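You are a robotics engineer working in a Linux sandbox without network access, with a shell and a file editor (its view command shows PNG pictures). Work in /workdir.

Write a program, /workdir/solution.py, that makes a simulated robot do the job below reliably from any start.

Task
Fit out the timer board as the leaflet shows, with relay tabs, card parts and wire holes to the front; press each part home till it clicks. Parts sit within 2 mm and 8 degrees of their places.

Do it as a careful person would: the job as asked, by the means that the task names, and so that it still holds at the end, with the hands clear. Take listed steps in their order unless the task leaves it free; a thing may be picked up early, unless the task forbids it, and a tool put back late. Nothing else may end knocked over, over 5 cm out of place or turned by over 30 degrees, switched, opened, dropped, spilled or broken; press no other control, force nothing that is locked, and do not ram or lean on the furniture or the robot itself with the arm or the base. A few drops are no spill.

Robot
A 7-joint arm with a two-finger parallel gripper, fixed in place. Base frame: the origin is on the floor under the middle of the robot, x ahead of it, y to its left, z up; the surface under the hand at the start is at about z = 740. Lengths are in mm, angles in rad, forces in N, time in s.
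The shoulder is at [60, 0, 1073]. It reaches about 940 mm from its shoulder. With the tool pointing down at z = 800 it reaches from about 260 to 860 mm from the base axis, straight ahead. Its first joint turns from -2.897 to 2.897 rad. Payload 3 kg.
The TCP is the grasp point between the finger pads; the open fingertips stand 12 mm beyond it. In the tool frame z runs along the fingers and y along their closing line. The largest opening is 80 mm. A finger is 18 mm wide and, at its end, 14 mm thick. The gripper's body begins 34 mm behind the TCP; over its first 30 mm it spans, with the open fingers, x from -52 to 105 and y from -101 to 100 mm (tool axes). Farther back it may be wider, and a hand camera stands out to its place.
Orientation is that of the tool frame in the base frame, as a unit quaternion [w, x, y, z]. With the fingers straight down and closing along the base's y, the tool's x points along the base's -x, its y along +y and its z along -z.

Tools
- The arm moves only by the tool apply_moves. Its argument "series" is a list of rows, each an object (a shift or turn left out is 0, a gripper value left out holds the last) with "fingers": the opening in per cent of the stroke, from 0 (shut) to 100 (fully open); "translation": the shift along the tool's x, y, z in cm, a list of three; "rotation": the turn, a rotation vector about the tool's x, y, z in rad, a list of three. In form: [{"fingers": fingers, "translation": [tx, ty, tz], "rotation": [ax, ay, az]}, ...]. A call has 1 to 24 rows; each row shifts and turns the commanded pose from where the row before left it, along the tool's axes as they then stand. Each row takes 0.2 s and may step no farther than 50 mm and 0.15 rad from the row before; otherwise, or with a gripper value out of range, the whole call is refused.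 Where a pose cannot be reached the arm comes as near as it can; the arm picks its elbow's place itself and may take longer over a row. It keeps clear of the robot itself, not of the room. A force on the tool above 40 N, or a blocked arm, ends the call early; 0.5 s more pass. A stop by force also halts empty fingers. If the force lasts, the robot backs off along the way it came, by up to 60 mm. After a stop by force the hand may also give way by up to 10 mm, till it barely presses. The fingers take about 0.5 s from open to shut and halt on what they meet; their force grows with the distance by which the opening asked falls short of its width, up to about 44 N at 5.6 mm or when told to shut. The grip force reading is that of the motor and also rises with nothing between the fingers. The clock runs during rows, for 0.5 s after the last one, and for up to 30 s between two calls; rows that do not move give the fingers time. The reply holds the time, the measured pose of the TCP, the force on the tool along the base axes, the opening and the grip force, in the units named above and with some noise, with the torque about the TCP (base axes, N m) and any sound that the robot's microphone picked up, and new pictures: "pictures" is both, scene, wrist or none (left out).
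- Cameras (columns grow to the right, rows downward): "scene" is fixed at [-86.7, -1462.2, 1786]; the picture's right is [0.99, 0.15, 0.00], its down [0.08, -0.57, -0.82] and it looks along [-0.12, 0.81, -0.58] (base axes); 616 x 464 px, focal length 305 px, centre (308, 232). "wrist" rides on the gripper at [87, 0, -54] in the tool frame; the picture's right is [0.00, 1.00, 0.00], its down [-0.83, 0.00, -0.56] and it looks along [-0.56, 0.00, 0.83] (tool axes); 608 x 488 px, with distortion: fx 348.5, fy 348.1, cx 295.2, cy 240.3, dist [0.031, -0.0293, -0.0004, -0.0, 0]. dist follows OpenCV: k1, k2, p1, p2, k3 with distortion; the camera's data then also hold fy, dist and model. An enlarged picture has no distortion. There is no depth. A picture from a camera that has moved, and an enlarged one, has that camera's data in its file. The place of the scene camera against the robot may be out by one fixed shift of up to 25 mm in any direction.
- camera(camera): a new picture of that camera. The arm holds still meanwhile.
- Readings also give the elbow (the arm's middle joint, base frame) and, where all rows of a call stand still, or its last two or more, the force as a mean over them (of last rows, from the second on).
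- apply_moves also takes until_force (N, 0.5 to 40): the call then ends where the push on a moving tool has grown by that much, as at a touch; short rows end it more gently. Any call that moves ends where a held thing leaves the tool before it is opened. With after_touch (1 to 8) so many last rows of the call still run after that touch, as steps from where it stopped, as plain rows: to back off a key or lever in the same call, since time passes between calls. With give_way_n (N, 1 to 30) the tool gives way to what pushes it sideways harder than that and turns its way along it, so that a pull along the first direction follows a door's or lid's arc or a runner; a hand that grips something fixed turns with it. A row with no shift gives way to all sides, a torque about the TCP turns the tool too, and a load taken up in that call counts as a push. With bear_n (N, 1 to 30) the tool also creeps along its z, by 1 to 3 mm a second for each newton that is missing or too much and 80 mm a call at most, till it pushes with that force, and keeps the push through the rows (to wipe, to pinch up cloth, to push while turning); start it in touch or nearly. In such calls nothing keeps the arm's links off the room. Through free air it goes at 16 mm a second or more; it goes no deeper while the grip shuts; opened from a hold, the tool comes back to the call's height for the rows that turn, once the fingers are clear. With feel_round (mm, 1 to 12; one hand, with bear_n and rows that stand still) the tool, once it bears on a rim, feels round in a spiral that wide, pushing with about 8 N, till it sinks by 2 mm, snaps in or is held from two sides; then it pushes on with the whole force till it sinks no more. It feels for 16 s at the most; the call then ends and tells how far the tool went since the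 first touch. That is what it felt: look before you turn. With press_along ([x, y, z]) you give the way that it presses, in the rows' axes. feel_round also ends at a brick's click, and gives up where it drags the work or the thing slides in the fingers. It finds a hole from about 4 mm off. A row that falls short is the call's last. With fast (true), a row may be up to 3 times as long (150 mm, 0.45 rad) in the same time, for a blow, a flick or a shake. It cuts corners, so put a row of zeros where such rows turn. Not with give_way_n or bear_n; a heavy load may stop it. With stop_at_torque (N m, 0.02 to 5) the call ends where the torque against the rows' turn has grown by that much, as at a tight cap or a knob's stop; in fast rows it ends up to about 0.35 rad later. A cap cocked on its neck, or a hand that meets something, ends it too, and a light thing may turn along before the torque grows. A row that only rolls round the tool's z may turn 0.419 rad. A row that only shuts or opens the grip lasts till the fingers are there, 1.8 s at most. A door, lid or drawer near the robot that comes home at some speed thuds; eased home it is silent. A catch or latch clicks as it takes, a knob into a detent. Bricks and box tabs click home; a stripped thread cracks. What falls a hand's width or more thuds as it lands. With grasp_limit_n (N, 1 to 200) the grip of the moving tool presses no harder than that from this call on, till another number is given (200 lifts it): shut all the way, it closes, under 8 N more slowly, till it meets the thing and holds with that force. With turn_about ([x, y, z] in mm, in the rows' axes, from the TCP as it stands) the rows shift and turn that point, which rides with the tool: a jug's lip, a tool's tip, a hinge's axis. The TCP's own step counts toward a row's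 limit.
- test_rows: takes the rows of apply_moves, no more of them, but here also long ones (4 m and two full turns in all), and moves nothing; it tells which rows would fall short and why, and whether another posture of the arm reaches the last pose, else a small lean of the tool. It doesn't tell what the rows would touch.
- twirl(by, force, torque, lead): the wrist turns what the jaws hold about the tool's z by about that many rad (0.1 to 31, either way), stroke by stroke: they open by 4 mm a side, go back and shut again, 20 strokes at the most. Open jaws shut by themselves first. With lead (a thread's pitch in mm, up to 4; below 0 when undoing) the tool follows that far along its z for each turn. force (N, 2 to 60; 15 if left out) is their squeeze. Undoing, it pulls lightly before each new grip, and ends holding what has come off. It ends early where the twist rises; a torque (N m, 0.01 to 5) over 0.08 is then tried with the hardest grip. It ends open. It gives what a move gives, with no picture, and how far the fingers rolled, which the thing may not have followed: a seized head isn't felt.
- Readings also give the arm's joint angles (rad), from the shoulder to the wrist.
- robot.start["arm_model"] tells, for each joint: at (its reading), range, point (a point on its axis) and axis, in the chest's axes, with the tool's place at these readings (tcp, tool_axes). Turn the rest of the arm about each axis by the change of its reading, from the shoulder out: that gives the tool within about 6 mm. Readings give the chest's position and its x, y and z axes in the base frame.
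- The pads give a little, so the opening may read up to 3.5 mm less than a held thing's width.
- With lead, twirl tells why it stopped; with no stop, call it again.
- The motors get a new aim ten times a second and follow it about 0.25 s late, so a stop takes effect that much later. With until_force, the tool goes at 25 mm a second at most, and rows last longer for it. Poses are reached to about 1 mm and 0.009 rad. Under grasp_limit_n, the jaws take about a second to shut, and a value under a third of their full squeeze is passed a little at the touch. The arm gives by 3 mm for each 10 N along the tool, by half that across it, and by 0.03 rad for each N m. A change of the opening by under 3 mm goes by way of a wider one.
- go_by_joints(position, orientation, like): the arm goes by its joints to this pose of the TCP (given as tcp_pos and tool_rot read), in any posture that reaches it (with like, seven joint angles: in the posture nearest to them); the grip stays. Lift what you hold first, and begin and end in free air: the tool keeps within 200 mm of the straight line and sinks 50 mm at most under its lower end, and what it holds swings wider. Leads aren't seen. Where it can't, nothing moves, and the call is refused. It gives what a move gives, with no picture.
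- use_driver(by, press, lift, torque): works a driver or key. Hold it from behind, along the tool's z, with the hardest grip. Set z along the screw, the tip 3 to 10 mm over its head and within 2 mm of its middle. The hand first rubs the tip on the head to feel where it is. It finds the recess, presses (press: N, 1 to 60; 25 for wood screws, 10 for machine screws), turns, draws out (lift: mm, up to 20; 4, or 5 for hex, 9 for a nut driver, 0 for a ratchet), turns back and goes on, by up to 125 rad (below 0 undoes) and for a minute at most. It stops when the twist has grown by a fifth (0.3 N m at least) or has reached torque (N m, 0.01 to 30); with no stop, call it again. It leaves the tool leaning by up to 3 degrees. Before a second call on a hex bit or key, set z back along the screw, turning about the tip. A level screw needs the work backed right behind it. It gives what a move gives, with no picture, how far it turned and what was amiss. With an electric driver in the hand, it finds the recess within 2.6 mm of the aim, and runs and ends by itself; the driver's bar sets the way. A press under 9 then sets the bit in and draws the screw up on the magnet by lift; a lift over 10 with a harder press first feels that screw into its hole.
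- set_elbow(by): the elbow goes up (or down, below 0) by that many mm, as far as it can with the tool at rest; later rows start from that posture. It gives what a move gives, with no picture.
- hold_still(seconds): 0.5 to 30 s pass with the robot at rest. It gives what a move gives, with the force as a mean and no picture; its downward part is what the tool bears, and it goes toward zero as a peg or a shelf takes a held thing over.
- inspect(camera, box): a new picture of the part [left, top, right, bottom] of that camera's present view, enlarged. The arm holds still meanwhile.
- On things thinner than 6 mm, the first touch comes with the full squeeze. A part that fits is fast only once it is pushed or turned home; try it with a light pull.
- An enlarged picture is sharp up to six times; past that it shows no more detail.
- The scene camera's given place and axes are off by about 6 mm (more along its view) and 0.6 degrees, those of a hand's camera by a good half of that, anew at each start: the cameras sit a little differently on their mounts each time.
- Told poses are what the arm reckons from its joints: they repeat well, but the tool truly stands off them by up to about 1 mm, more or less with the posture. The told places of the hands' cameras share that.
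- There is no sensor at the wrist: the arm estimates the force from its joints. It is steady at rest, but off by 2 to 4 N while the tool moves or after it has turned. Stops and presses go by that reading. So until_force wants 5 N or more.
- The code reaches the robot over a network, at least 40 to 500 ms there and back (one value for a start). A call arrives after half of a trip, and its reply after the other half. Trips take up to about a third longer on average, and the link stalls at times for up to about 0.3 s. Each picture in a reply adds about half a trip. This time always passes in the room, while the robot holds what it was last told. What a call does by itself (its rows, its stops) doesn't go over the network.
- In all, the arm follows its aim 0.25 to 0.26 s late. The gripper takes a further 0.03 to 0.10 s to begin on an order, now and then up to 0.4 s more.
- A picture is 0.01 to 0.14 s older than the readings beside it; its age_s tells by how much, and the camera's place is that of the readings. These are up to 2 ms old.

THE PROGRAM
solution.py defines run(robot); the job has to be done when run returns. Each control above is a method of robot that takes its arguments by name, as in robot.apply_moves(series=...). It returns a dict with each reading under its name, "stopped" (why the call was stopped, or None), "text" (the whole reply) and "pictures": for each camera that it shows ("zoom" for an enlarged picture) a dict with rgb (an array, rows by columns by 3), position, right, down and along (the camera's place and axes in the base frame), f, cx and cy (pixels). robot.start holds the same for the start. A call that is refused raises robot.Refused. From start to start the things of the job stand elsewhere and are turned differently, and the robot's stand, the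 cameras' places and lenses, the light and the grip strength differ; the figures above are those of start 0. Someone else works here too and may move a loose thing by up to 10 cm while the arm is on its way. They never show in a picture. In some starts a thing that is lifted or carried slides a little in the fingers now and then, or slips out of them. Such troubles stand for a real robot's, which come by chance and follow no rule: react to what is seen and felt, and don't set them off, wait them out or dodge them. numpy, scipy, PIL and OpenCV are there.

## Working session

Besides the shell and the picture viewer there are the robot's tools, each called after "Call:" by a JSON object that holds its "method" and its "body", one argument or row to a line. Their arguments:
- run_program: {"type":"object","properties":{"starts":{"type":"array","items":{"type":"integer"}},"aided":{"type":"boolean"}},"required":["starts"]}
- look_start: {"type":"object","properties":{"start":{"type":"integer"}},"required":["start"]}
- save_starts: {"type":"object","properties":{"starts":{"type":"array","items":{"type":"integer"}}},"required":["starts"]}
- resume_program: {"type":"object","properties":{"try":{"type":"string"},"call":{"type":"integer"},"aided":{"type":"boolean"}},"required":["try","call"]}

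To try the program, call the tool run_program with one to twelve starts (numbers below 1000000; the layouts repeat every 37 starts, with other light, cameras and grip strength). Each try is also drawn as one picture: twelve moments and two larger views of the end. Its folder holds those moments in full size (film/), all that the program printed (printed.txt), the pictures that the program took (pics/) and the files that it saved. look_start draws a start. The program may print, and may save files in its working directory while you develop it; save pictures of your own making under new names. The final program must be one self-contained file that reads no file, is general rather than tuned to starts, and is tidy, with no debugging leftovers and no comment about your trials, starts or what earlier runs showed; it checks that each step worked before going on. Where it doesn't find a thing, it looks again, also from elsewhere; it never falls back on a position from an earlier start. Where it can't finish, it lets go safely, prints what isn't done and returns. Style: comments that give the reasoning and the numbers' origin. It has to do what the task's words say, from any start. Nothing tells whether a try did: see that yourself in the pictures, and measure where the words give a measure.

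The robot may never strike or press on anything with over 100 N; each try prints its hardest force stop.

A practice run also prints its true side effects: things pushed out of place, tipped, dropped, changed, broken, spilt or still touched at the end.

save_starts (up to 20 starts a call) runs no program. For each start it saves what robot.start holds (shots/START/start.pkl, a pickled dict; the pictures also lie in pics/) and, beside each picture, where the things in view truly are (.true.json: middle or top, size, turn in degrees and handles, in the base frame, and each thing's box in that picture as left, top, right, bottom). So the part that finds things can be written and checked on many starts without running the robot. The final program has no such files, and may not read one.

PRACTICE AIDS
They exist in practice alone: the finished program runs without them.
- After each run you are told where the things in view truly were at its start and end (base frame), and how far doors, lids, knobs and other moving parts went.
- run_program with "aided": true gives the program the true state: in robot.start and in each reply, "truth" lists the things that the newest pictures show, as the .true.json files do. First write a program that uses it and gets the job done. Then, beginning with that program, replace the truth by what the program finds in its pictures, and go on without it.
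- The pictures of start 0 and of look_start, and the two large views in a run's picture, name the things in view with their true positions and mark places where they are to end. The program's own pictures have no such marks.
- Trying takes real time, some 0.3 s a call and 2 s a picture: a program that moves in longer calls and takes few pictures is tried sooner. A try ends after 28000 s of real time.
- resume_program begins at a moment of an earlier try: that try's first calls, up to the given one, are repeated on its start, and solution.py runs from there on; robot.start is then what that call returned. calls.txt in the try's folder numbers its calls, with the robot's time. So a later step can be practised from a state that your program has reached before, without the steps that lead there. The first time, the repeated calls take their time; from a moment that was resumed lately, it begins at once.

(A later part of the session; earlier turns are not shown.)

```bash
cd /workdir && grep -n -E "medium" runs/026_start8/trace.txt | cut -c1-190 | head -12; head -3 runs/026_start8/trace.txt | cut -c1-200; grep -n "bearings" runs/026_start8/trace.txt | cut -c1-200; cat src/70_plan.py
```

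```text
9:[48] examine lime [0.85] medium terminal block [304.1 102.1   0. ] yaw 113 tilt 1
166:[860] examine lime [0.84] medium terminal block [303.9 102.   -0.1] yaw 113 tilt 0
173:[916] examine lime [0.8] medium terminal block [303.6 102.4   0.9] yaw 113 tilt 1
179:[964] examine lime [0.85] medium terminal block [304.  102.   -0.1] yaw 113 tilt 1
184:[1009] examine lime [0.85] medium terminal block [304.1 101.8  -0.2] yaw 113 tilt 1
194:[1051] MOVE medium terminal block own 0.1 final w 13 [-2.7  0.  23. ] pick h -67 lean 20 put h -180 lean 20 cpu 0
196:[1064] !! medium terminal block: it isn't where it was
228:[1300] !! GAVE UP the medium terminal block couldn't be found, taken or pressed home
[13] examine red [0.7] red display card [-235.2   -2.7    5.4] yaw -0 tilt 4
[17] examine orange [0.93] push pin [  -9.2 -120.6    0.1] yaw 28 tilt 1
[21] examine orange [0.92] push pin [-53.5 -32.5   8.5] yaw 0 tilt 0
15:[68] bearings [ 655.9 -149.9  739.5] leaflet [-59.7 125.4   0. ] yaw -2 tilt 0 parts 14 missing [] cpu 27


# ---------------------------------------------------------------------------------------------
# Planning how to hold a part. All sockets leave room only for fingers in front of and behind the
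# part. Where it can't be taken that way, or doesn't stand upright, it is first set down elsewhere.
# Costs only rank the ways: they grow with the hand's lean, tight room and a shallow grip.
# ---------------------------------------------------------------------------------------------
PLAY = 6.0                              # how much wider than the part the fingers open
STEEPEST = np.radians(61)               # the hand's lean at which it meets the bench
REGRASP = 2.5                           # the cost of setting a part down; an easy grip costs 0.5
CARRY = 0.001                           # the cost of each mm that it is carried on a detour
ROUGH = 1.5                             # the least cost of a rough grip
QUARTER_TURNS = [turn(quarter * np.pi / 2 * Z) for quarter in range(4)]


class Grip:
    """A way to hold a part: the tool's pose in the part's frame, and the width between the pads.

    In a `rough` grip the pads meet no faces squarely, so the part may turn as they close.
    A shallow one is tried `deeper` (mm) than planned: the fingertips then rest on what is below.
    """

    def __init__(self, tool, width, cost=0.0, rough=False, deeper=0.0):
        self.tool, self.width, self.cost, self.rough, self.deeper = tool, width, cost, rough, deeper
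        self.opening = min(width + PLAY, OPEN)


def grip_shifts(asides, backs):
    """Shifts of the tool from the middle of the piece held, and their costs.

    The fingertips pass that middle by 12 mm less `back`: the deeper, the safer. Off the pads'
    middle (`aside`), a grip gets past a neighbour, or keeps a leaning hand off the bench.
    """
    shifts = np.array([(aside, 0, -back) for aside in asides for back in backs])
    return shifts, 0.03 * (shifts[:, 0] ** 2 + (shifts[:, 2] + 6) ** 2)


@functools.cache
def grips_of(kind, every):
    """The usual grips (from above, across the depth), or all. Those turned alike are adjacent."""
    quarters = (0,) if kind.round_about is not None else (0, 1, 2, 3) if every else (0, 2)
    pitches = range(-180, 180, 5) if every else range(-30, 31, 10)
    shifts, costs = grip_shifts((0, -1.2, 1.2, -2.5, 2.5, -5, 5, -7.5, 7.5) if every else (0,),
                                (6, 8, 9.5, 10.5, 12, 14, 15.5) if every else (6, 8, 9.5))
    grips, itself, steps = [], Obstacles(kind.solids), np.linspace(-0.5, 0.5, 11)
    for quarter, pitch in itertools.product(quarters, pitches):
        rotation = tool_rotation(quarter * np.pi / 2, np.radians(pitch))
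        centred, width = pose(kind.hold[3] * Z, rotation), kind.hold[1 - quarter % 2]
        clear = itself.clearance(HAND + finger_solids(width + PLAY), centred, shifts) > 1
        # Some of the face (of a round part: its line of contact) must lie 1.5 mm inside the pad.
        along = np.cross(Z, rotation[:, 1]) * kind.hold[quarter % 2] * (kind is not PIN)
        face = np.array([u * along + v * kind.hold[2] * Z for u in steps for v in steps]) @ rotation
        pinched = np.any(np.all(abs(face - shifts[:, None] - 2.5 * Z) < (7.6, 1, 8.1), 2), 1)
        grips += [Grip(centred @ pose(shift), width, cost, deeper=2 * (cost > 2))
                  for shift, cost in zip(shifts[clear & pinched], costs[clear & pinched])]
    if every and kind is SINK:          # on its fins it can only be turned by the ends of its base
        for side, pitch in itertools.product((-1, 1), range(-180, 180, 15)):
            centred = pose(1.9 * Z, tool_rotation(side * np.pi / 2, np.radians(pitch)))
            grips += [Grip(centred @ pose(-back * Z), 76, 0.3) for back in (4, 7)]
    return grips + (skimming_grips(kind) if every and kind in CARDS else [])


def skimming_grips(card):
    """Pinches of the side edges of a card that lies flat, the fingertips down at its lower face."""
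    grips = []
    for quarter, side, pitch in itertools.product((1, 3), (-1, 1), (30, 45, 60, 90)):
        rotation = tool_rotation(quarter * np.pi / 2, np.radians(side * pitch))
        down = np.sign(rotation[1, 2]) * Y
        lowest = rotation @ (9 * np.sign(round(rotation[:, 0] @ down, 2)), 0, 12)
        grips += [Grip(pose(height * Z + depth * down - lowest, rotation), card.hold[0],
                       2 + 0.02 * abs(height - 28) - 0.2 * depth, deeper=3 - depth)
                  for height in (20, 28, 36, 44) for depth in (0.3, -0.5, -1.3)]
    return grips


def rough_grips(part):
    """Pinches of a part as it lies, at any heading and lean: of its body, else of all of it."""
    centre, itself = carry(part.frame, part.kind.hold[3] * Z), Obstacles(part.solids)
    axes, grips = np.vstack([part.frame[:3, :3].T, -part.frame[:3, :3].T]), []
    shifts, costs = grip_shifts((0, -4, 4), (6, 8, 10))
    for angles in itertools.product(range(0, 360, 15), range(-50, 51, 10), range(-30, 31, 10)):
        heading, pitch, roll = np.radians(angles)
        rotation = tool_rotation(heading, pitch) @ turn(roll * X)
        skew = min(angle_between(rotation[:, 1], axis) for axis in axes)
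        for corners in (itself.solids[0].corners, itself.corners):
            across = (corners - centre) @ rotation[:, 1]
            width = round(np.ptp(across))
            centred = pose(centre + rotation[:, 1] * (across.max() + across.min()) / 2, rotation)
            clear = itself.clearance(finger_solids(width + PLAY), centred, shifts) > 1
            if clear.any() and width + PLAY <= OPEN:
                grips += [Grip(inv(part.frame) @ centred @ pose(shift), width,
                               ROUGH + cost + 1.5 * skew, rough=True)
                          for shift, cost in zip(shifts[clear], costs[clear])]
                break
    return grips


class Station:
    """A pose that a part rests in: each grip's cost there (inf: impossible), and for which twin.

    With `exact`, no twins are tried. Where the part can't be lifted at once, `routes` tells for a
    grip which way it is slid first.
    """

    def __init__(self, scene, obstacles, kind, frame, grips, exact=False):
        arm = scene.arm
        self.costs, self.frames = np.full(len(grips), np.inf), np.zeros((len(grips), 4, 4))
        self.routes = {}
        middle = carry(frame, kind.middle)
        by_fingers, by_hand = obstacles.near(middle, 75), obstacles.near(middle, 280)
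        for _, group in itertools.groupby(range(len(grips)),
                                          key=lambda number: grips[number].tool[:3, :3].tobytes()):
            group = np.array(list(group))
            base = grips[group[0]]
            shifts = carry(inv(base.tool), [grips[number].tool[:3, 3] for number in group])
            for twin in [np.eye(4)] if base.rough or exact else kind.twins:
                tool = frame @ twin @ base.tool
                lean, roll = np.arccos(np.clip(-tool[2, 2], -1, 1)), abs(tool[2, 1])
                if lean > STEEPEST or roll > 0.55:
                    continue
                # The fingers need the room that a pose may be off by, the body a little more.
                fingers = by_fingers.clearance(finger_solids(base.opening), tool, shifts)
                if fingers.max() < 0.4:
                    continue
                body = by_hand.clearance(HAND, tool, shifts)
                costs = (1.2 * lean + 3 * roll
                         + (1 - fingers / 3).clip(0) + 1.5 * (1 - body / 12).clip(0))
                costs[(fingers < 0.4) | (body < 2)] = np.inf
                joints = arm.posture(tool) if np.any(costs < self.costs[group]) else None
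                if joints is not None and obstacles.room(arm.forearm(joints)).min() > 62:
                    eye = carry(tool, CAMERA_ON_TOOL[:3, 3]) + 25 * Z
                    costs += arm.strain(joints) + 0.6 * by_fingers.hide(eye, middle + 4 * Z)
                    # What failed here before (within about 20 degrees and 25 mm) is tried last.
                    costs += sum(norm((tool - mishap)[:3] * (1, 1, 1, 0.02)) < 0.5
                                 for mishap in scene.mishaps)
                    better = costs < self.costs[group]
                    self.costs[group[better]] = costs[better]
                    self.frames[group[better]] = frame @ twin


def route_off_board(obstacles, board, pin, tool):
    """The roomiest short way to slide a pin past the board's edge, held by an upright tool.

    `pin` and `tool` are in the board's frame. Returns the effort (mm) and the shifts on the way.
    """
    xs, ys = pin[0] + np.arange(-250, 251), pin[1] + np.arange(-170, 171)
    xs, ys = xs[abs(xs) < 130], ys[abs(ys) < 90]    # ends where the head is well past the edge
    boxes = np.array([(corners.min(0), corners.max(0)) for corners in
                      (carry(inv(board), solid.corners) for solid in obstacles.solids)])

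    def room(offset, half, above):
        """Round a rectangle that rides with the pin, to all that stands higher than a level."""
        low, high = boxes[boxes[:, 1, 2] > above, :, :2].transpose(1, 2, 0)
        dx, dy = (np.maximum(low[k] - at[:, None], at[:, None] - high[k]) - half[k]
                  for k, at in enumerate((xs + offset[0], ys + offset[1])))
        return np.hypot(dx.clip(0), dy.clip(0)[:, None]).min(2).ravel()

    shifts = np.stack(np.broadcast_arrays(xs - pin[0], ys[:, None] - pin[1], 0), -1).reshape(-1, 3)
    away = norm(shifts, axis=1)
    head = room((0, 0), (0, 0), BOARD_TOP + 0.5) - 6.5
    head += (max(1 - head[away.argmin()], 2) - 0.3 * away).clip(0)      # it may start in touch
    pads = room(tool[:2, 3] - pin[:2], abs(tool[:2, :2]) @ (9, 21.2), tool[2, 3] - 12.4)
    free = np.minimum(head, pads)
    effort = np.where(free > 0.3, 1 + 6 / (free.clip(0) + 0.5) ** 2, np.inf)
    steps = {1: 1, len(xs): 1, len(xs) - 1: 2 ** 0.5, len(xs) + 1: 2 ** 0.5}    # to each neighbour
    graph = sparse.diags([length * (effort[k:] + effort[:-k]) / 2 for k, length in steps.items()],
                         list(steps))
    efforts, before = dijkstra(graph, directed=False, indices=away.argmin(),
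                               return_predecessors=True)
    rim = np.flatnonzero(np.pad(np.zeros((len(ys) - 2, len(xs) - 2)), 1, constant_values=1))
    cells = [rim[efforts[rim].argmin()]]
    while before[cells[-1]] >= 0:
        cells.append(before[cells[-1]])
    return efforts[cells[0]], shifts[cells[::-1]]


def sliding_station(scene, obstacles, pin, grips):
    """The station of a stuck pin. Its barb keeps it from being lifted, but not from sliding.

    The lanes between the sockets run along the board's axes, so the fingers are held along those.
    """
    station, ways = Station(scene, obstacles, PIN, pin.frame, grips, exact=True), []
    station.costs[:] = np.inf
    upright = [number for number, grip in enumerate(grips) if grip.tool[2, 2] < -0.999]
    spot = carry(inv(scene.board), pin.frame[:3, 3])
    for yaw in QUARTER_TURNS:
        frame = scene.board @ pose(spot, yaw)
        costs = Station(scene, obstacles, PIN, frame, [grips[n] for n in upright], exact=True).costs
        ways += [(cost + grips[number].cost, number, frame)
                 for cost, number in zip(costs, upright) if cost < np.inf]
    best = np.inf
    for cost, number, frame in sorted(ways, key=first):
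        if cost + 0.7 > best:
            break
        grip, tool = grips[number], frame @ grips[number].tool
        effort, shifts = route_off_board(obstacles, scene.board, spot, inv(scene.board) @ tool)
        shifts, hand = shifts @ scene.board[:3, :3].T, HAND + finger_solids(grip.width)
        if (cost + effort / 100 < best and scene.arm.posture(shifted(tool, shifts[-1])) is not None
                and obstacles.clearance(hand, tool, shifts @ tool[:3, :3]).min() > 0):
            best = cost + effort / 100
            station.costs[number], station.frames[number] = best - grip.cost, frame
            station.routes[number] = tool[:3, 3] + shifts
    return station


def taking_station(scene, obstacles, part, grips):
    if scene.is_stuck(part):
        return sliding_station(scene, obstacles, part, grips)
    return Station(scene, obstacles, part.kind, part.frame, grips)


def free_spots(scene, obstacles, near):
    """Free spots of the bench in easy reach: two off its edges and near a point, then two roomy."""
    grid = np.array([(x, y, 0) for x in range(BENCH_LEFT + 55, BENCH_RIGHT - 54, 5)
                     for y in range(BENCH_FRONT + 55, 70, 5)], float)
    spots, (x, y, _) = carry(scene.board, grid), grid.T
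    standing = [solid for solid in obstacles.solids if solid.corners[:, 2].max() > spots[0, 2] + 1]
    room = Obstacles(standing).room(spots + 4 * Z)
    inland = np.min([x - BENCH_LEFT, BENCH_RIGHT - x, y - BENCH_FRONT], 0)
    handy = room.clip(0, 50) + 0.6 * inland.clip(0, 80) - 0.03 * norm(spots - near, axis=1)
    roomy = room.clip(0, 60) + 0.05 * abs(x) - 0.1 * y
    # The hand leans most freely between 500 and 700 mm from the robot's axis.
    awkward = 0.1 * (abs(norm(spots[:, :2], axis=1) - 600) - 100).clip(0)
    free, chosen = room > 30, []
    for merit in (handy, handy, roomy, roomy):
        if free.any():
            chosen.append(grid[np.where(free, merit - awkward, -np.inf).argmax()])
            free &= norm(grid - chosen[-1], axis=1) > 90
    return chosen


def resting_places(scene, obstacles, part, attitude):
    """Free poses that a part can be left in."""
    kind, yaws = part.kind, QUARTER_TURNS
    nests = CARD_NESTS if kind in CARDS else {PIN: PIN_NESTS, FUSE: FUSE_NESTS}.get(kind)
    if attitude == "as it is":
        if kind in CARDS and abs(part.frame[2, 1]) < 0.9 or kind is PIN and part.frame[2, 2] > 0.5:
            return []                   # on an edge or a tip, it would fall over
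        rotations = [yaw @ (inv(scene.board) @ part.frame)[:3, :3] for yaw in yaws]
    elif nests and attitude == "upright":
        # A pin is let go with a good half of its stem in the holder, and sinks in by itself.
        frames = [scene.board @ pose(nest + 4 * Z * (kind is PIN), yaw) for nest in nests
                  for yaw in (yaws[::2] if kind.round_about is None else yaws[:1])]
        return [frame for frame in frames
                if all(norm(other.middle - carry(frame, kind.middle)) > 15
                       for other in scene.parts if other is not part)]
    elif kind is FUSE or kind in CARDS and attitude != "lying":
        return []
    else:
        # A lying part has its top to the left or right, as the bench's free strips run that way.
        # Tipped by 64 degrees from standing on its head, it is past its balance and lies down.
        tip = {"upright": 0, "lying": np.pi / 2, "toppling": 2.02}[attitude]
        on_broad_side = kind in CARDS or kind is SINK and tip
        spins = yaws[:1] if kind is PIN else yaws[1::2] if on_broad_side else yaws
        rotations = [turn(angle * Y) @ spin for angle in sorted({-tip, tip}) for spin in spins]
    rests = [pose(-rotation @ kind.middle * (1, 1, 0) - (kind.corners @ rotation[2]).min() * Z,
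                  rotation) for rotation in rotations]
    return [scene.board @ shifted(rest, spot)
            for spot in free_spots(scene, obstacles, part.middle) for rest in rests]


class Move:
    """Take a part from a station in one of the grips and leave it at `end` (`final`: its seat)."""

    def __init__(self, part, grips, number, station, end, final=False):
        self.part, self.grip, self.end, self.final = part, grips[number], end, final
        self.start, self.route = station.frames[number], station.routes.get(number)


def seat_is_free(scene, part, goal, ignored=()):
    """Whether the loose parts leave room at a seat for a part and the fingers that bring it."""
    others = [other for other in scene.loose() if other is not part and other not in ignored]
    obstacles = scene.obstacles([part, *ignored])
    station = Station(scene, obstacles, part.kind, goal, grips_of(part.kind, False))
    return station.costs.min() < np.inf and all(
        Obstacles(other.solids).clearance(part.kind.solids, goal) > 2 for other in others)


def plan(scene, part, goal, ignored=()):
    """The first move of the cheapest way to bring a part to its seat, or None."""
    kind, obstacles = part.kind, scene.obstacles([part, *ignored])
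    if not seat_is_free(scene, part, goal, ignored):
        return None
    for every in (False, True):
        grips = grips_of(kind, every)
        start = taking_station(scene, obstacles, part, grips)
        end = Station(scene, obstacles, kind, goal, grips)
        own = np.array([grip.cost for grip in grips])
        pressing = end.costs + own + 3 * (own - 0.6).clip(0)    # only a firm grip bears the push
        if (start.costs + pressing).min() < 1.5 + REGRASP:
            break
    if np.isinf(start.costs.min()):
        return None
    # Backwards from the goal: the cost to finish by a station, with the part held in each grip.
    # A lying part may hide which side is its front, so it is rather stood up and looked at first.
    unsure = len(kind.flips) > 1 and part.frame[2, 2] < 0.5
    to_finish, obstacles = [(end, pressing + 4 * REGRASP * unsure)], scene.obstacles([part])
    for attitude in ("upright", "lying"):
        cheapest = min((start.costs + costs).min() for _, costs in to_finish)
        if cheapest < (1.5 + REGRASP if attitude == "upright" else np.inf):
            break
        onward = np.min([pressing] + [costs for _, costs in to_finish], 0)
        for frame in resting_places(scene, obstacles, part, attitude):
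            station = Station(scene, obstacles, kind, frame, grips)
            way = norm((frame - part.frame)[:3, 3]) + norm((frame - goal)[:3, 3])
            rest = REGRASP + CARRY * way + (station.costs + onward).min()
            to_finish.append((station, own + station.costs + rest))
    station, costs = min(to_finish, key=lambda way: (start.costs + way[1]).min())
    best = (start.costs + costs).argmin()
    if np.isinf(start.costs[best] + costs[best]):
        return None
    return Move(part, grips, best, start, station.frames[best], station is end)


def cheapest_rest(scene, part, grips, costs):
    """The cheapest of some grips to leave a part somewhere free with: its number and the pose."""
    obstacles, rough = scene.obstacles([part]), grips[0].rough
    numbers = np.sort(np.argsort(costs)[:np.isfinite(costs).sum()][:300 if rough else None])
    for attitude in ("as it is",) if rough else ("upright", "lying", "toppling", "as it is"):
        ways = []
        for frame in resting_places(scene, obstacles, part, attitude):
            away = norm((frame - part.frame)[:3, 3])
            if away > 30 or part is scene.held:
                station = Station(scene, obstacles, part.kind, frame, [grips[n] for n in numbers])
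                total = station.costs + costs[numbers] + CARRY * (1 + 3 * rough) * away
                ways.append((total.min(), numbers[total.argmin()], station.frames[total.argmin()]))
        if ways and min(ways, key=first)[0] < np.inf:
            return min(ways, key=first)[1:]
    return None, None


def ways_to_take(scene, obstacles, part):
    """Ever larger sets of grips for a part where it is, each with its station and costs."""
    for stage in range(2 if scene.is_stuck(part) else 3):
        grips = rough_grips(part) if stage == 2 else grips_of(part.kind, stage == 1)
        station = taking_station(scene, obstacles, part, grips)
        yield grips, station, station.costs + [grip.cost for grip in grips]


def taking_cost(scene, obstacles, part):
    least = np.inf
    for _, _, costs in ways_to_take(scene, obstacles, part):
        least = min(least, costs.min(initial=np.inf))
        if least < 2:
            break
    return least


def plan_aside(scene, part, ignored=()):
    """A move that takes a part into the open, or None."""
    least, move = np.inf, None
    for grips, start, costs in ways_to_take(scene, scene.obstacles([part, *ignored]), part):
        if costs.min(initial=np.inf) < least:
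            number, end = cheapest_rest(scene, part, grips, costs)
            if end is not None and costs[number] < least:
                least, move = costs[number], Move(part, grips, number, start, end)
        if least < 2:
            break
    return move


def plan_fetching(scene, part, goal):
    """A move that brings a part to where it is easier to take, if its seat is free for it."""
    return plan_aside(scene, part) if seat_is_free(scene, part, goal) else None


def plan_clearing(scene, part, goal):
    """A move that takes away a neighbour which keeps a part from its seat, or None."""
    others = [other for other in scene.loose() if other is not part]
    for ignored in ([other for other in others if other.kind not in CARDS], others):
        move = plan(scene, part, goal, ignored) or plan_aside(scene, part, ignored)
        if move:
            hand = HAND + finger_solids(move.grip.opening)
            hand += moved(part.kind.solids, inv(move.grip.tool))
            rooms = {other: min(Obstacles(other.solids).clearance(hand, frame @ move.grip.tool)
                                for frame in (move.start, move.end)) for other in ignored}
            for other in sorted(rooms, key=rooms.get):
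                move = plan_aside(scene, other) if rooms[other] < 2 else None
                if move:
                    return move
    return None


def plan_ahead(scene, steps):
    """A move that brings out a part which those fitted before it would wall in, or None."""
    kinds = [kind for kind, _ in steps]
    for part in scene.loose():
        if part.kind in kinds[1:] and not part.stays_free and not scene.is_stuck(part):
            earlier = steps[:len(kinds) - 1 - kinds[::-1].index(part.kind)]
            gone = [part] + [other for other in scene.loose() if other.kind in dict(earlier)]
            fitted = [solid for kind, seat in earlier
                      for solid in moved(kind.solids, scene.board @ pose(seat))]
            later = taking_cost(scene, Obstacles(scene.solids(gone) + fitted), part)
            now = taking_cost(scene, scene.obstacles([part]), part) if later > 2 else later
            part.stays_free = later < now + 0.7
            move = None if part.stays_free else plan_aside(scene, part)
            if move:
                return move
    return None
```

```bash
cd /workdir && cat src/10_geometry.py | sed -n 1,200p; cat dev/sub.py; cat dev/near.py
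```

```text
"""Fit out the timer board: heat sink, push pins, cards, fuses, relays and terminal blocks.

Everything is found with the wrist camera, by fitting models of the things' outlines to pictures.
The board comes first. It serves to calibrate the camera, and all seats are given in its frame.
The parts are then fitted in the leaflet's order. Each is looked at before it is gripped and again
in the fingers, and is pressed down until its catch is heard. A part that lies on its side, faces
the wrong way or is hemmed in is first set down somewhere better. After any trouble the hand is
freed, the bench is searched again, and the step is planned anew from what is seen then.
"""
import functools
import itertools
import operator

import cv2
import numpy as np
from scipy import sparse
from scipy.optimize import least_squares
from scipy.sparse.csgraph import dijkstra
from scipy.spatial import ConvexHull
from scipy.spatial.transform import Rotation

# ---------------------------------------------------------------------------------------------
# Geometry. Poses are 4 x 4 matrices, lengths are in mm and angles in rad.
# ---------------------------------------------------------------------------------------------
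X, Y, Z = np.eye(3)
inv = np.linalg.inv
norm = np.linalg.norm
first = operator.itemgetter(0)


def turn(vector):
    """The rotation matrix of a rotation vector."""
    return cv2.Rodrigues(np.array(vector, float))[0]


def turn_vector(matrix):
    return Rotation.from_matrix(matrix[:3, :3]).as_rotvec()


def pose(position=(0, 0, 0), rotation=np.eye(3)):
    matrix = np.eye(4)
    matrix[:3, :3], matrix[:3, 3] = rotation, position
    return matrix


def carry(frame, points):
    """Points given in `frame`, in the frame that `frame` itself is given in."""
    return np.asarray(points, float) @ frame[:3, :3].T + frame[:3, 3]


def shifted(frame, by):
    return pose(by) @ frame


def nudged(frame, values):
    """A pose shifted by values[:3] and turned about its own origin by values[3:6] (base axes)."""
    return pose(frame[:3, 3] + values[:3], turn(values[3:6]) @ frame[:3, :3])


def turned_about(point, vector):
    """The motion that turns by a rotation vector about a point."""
    return pose(point, turn(vector)) @ pose(-np.asarray(point, float))


def wrap(angle):
    return (angle + np.pi) % (2 * np.pi) - np.pi


def angle_between(a, b):
    return np.arctan2(norm(np.cross(a, b)), np.dot(a, b))


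def swing(a, b):
    """The shortest rotation vector that takes direction a to direction b."""
    axis = np.cross(a, b)
    return axis / max(norm(axis), 1e-12) * angle_between(a, b)


class Solid:
    """A convex piece of a thing, or a flat mark on it (then it has a `facing`).

    `tone` tells how it stands out from what lies around it in a picture (None: not reliably).
    """

    def __init__(self, corners, tone=None, facing=None, opaque=True):
        self.corners, self.tone, self.facing = np.array(corners, float), tone, facing
        self.opaque = opaque and facing is None
        if self.opaque:
            self.planes = np.unique(ConvexHull(self.corners).equations.round(6) + 0.0, axis=0)

    def moved(self, frame):
        """A copy in another frame."""
        copy = Solid(carry(frame, self.corners), self.tone, opaque=False)
        copy.opaque = self.opaque
        if self.facing is not None:
            copy.facing = frame[:3, :3] @ self.facing
        if self.opaque:
            copy.planes = self.planes @ inv(frame)
        return copy

    def entry(self, eye, points):
        """Where the rays from eye (0) through points (1) enter the piece; inf where they miss."""
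        height = self.planes[:, :3] @ eye + self.planes[:, 3]
        rate = (points - eye) @ self.planes[:, :3].T
        at = -height / np.where(abs(rate) < 1e-9, 1e-9, rate)
        enter = np.where(rate < 0, at, 0).max(1)
        leave = np.where(rate >= 0, at, np.inf).min(1)
        return np.where(enter < leave, enter, np.inf)


def oblong(x, y, width, depth, radius=0.0):
    """The outline of a rectangle with rounded corners."""
    angles = np.linspace(0, np.pi / 2, 4) if radius else np.zeros(1)
    return np.array([(x + sx * (width / 2 - radius + radius * np.cos(a)),
                      y + sy * (depth / 2 - radius + radius * np.sin(a)))
                     for sx in (-1, 1) for sy in (-1, 1) for a in angles])


def circle(x, y, diameter):
    angles = np.arange(24) * np.pi / 12
    return np.c_[x + diameter / 2 * np.cos(angles), y + diameter / 2 * np.sin(angles)]


def at_height(outline, z):
    return np.c_[outline, np.full(len(outline), z)]


def box(x, y, width, depth, foot, top, tone=None, radius=0.0, bevel=0.0):
    rings = [at_height(oblong(x, y, width, depth, radius), z) for z in (foot, top - bevel)]
    if bevel:
        inner = oblong(x, y, width - 2 * bevel, depth - 2 * bevel, max(radius - bevel, 0))
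        rings.append(at_height(inner, top))
    return Solid(np.vstack(rings), tone)


def turned_piece(profile, tone=None):
    """A round piece about an upright axis, from (z, diameter) pairs."""
    return Solid(np.vstack([at_height(circle(0, 0, d), z) for z, d in profile]), tone)


def top_mark(outline, z, tone):
    return Solid(at_height(outline, z), tone, facing=Z)


def side_mark(outline, y, tone):
    return Solid(at_height(outline, y)[:, [0, 2, 1]], tone, facing=np.sign(y) * Y)


def end_mark(outline, x, tone):
    return Solid(at_height(outline, x)[:, [2, 0, 1]], tone, facing=np.sign(x) * X)


def moved(solids, frame):
    return [solid.moved(frame) for solid in solids]


def corners_of(solids):
    return np.vstack([solid.corners for solid in solids])


class Obstacles:
    """Many solids, stacked so that the distance to the nearest one is quick to find."""

    def __init__(self, solids):
        self.solids = [solid for solid in solids if solid.opaque]
        self.planes = np.vstack([solid.planes for solid in self.solids])
        self.corners = corners_of(self.solids)
        self.first_plane = np.cumsum([0] + [len(solid.planes) for solid in self.solids[:-1]])
        self.first_corner = np.cumsum([0] + [len(solid.corners) for solid in self.solids[:-1]])

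    def room(self, points):
        """How far each point is from the nearest obstacle, at least."""
        heights = np.asarray(points) @ self.planes[:, :3].T + self.planes[:, 3]
        return np.maximum.reduceat(heights, self.first_plane, axis=1).min(1)

    def clearance(self, solids, frame, shifts=(0, 0, 0)):
        """How far solids in `frame` are from the nearest obstacle at least, for each shift.

        Two convex pieces are at least as far apart as one of them is outside a face of the other.
        """
        corners, planes, least = carry(inv(frame), self.corners), self.planes @ frame, np.inf
        heights = shifts @ planes[:, :3].T + planes[:, 3]
        for solid in solids:
            if solid.opaque:
                normals = solid.planes[:, :3].T
                theirs = (solid.corners @ planes[:, :3].T).min(0) + heights
                own = (np.minimum.reduceat(corners @ normals, self.first_corner)
                       + (solid.planes[:, 3] - shifts @ normals)[..., None, :])
                theirs = np.maximum.reduceat(theirs, self.first_plane, axis=-1)
                least = np.minimum(least, np.maximum(theirs, own.max(-1)).min(-1))
        return least

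    def near(self, point, radius):
        return Obstacles([solid for solid in self.solids
                          if np.max(solid.planes @ np.r_[point, 1]) < radius])

    def hide(self, eye, point):
        """Whether something stands in the last 100 mm of a line of sight."""
        steps = np.arange(3, 100, 1.5)[:, None]
        return self.room(point + steps * (eye - point) / norm(eye - point)).min() < 0.5
def sub(p,*pairs):
    p='/workdir/src/'+p; s=open(p).read()
    for a,b in pairs:
        if isinstance(a,tuple):
            i=s.index(a[0]); j=s.index(a[1],i) if a[1] else len(s); s=s[:i]+b+s[j:]
        else:
            assert a in s,a
            s=s.replace(a,b)
    open(p,'w').write(s)
# stress hook: parts fall at or near their seats; empty seats are examined first
import os as _os
_rng=np.random.default_rng(int.from_bytes(_os.urandom(4),'little'))
_ph0=Job.press_home; _done=set()
def _ph1(s,goal):
    part=s.scene.held; key=tuple(goal[:3,3].round())
    if key in _done or _rng.random()>(1 if part.kind in BLOCKS+[FUSE] else .3): _done.add(key); return _ph0(s,goal)
    _done.add(key); a=s.arm; tool=s.hover(goal); off=np.zeros(3); h=_rng.uniform(13,22)
    if _rng.random()<.5:
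        for _ in range(30):
            t=_rng.uniform(0,6.3); off=_rng.uniform(2,22)*np.array([np.cos(t),np.sin(t),0]); h=_rng.uniform(22,35)
            if s.scene.obstacles().clearance(HAND+finger_solids(s.grip.opening+4)+moved(part.kind.solids,s.scene.in_hand),shifted(tool,off+h*Z))>2: break
        else: off*=0
        a.settle(shifted(tool,h*Z))
    a.settle(shifted(tool,off+h*Z)); a.follow([],opening=a.gap+8,rest=1); a.shift(25*Z); a.follow([],opening=0,rest=2)
    say('DROPPED',part.kind.name,'off',off@s.scene.board[:3,:3],'h',round(h),a.sounds)
    return _ph0(s,goal)
Job.press_home=_ph1
_fp1=Job.fit_part
def _fp2(s,steps):
    k,seat=steps[0]
    if k in BLOCKS+[FUSE]:
        sc=s.scene; old=list(sc.parts); say('!! empty seat:'); r=sc.examine(carry(sc.board@pose(seat),k.middle),look_alikes(k)); say('!!',_T[-1]); sc.parts=old
    _fp1(s,steps)
Job.fit_part=_fp2
```

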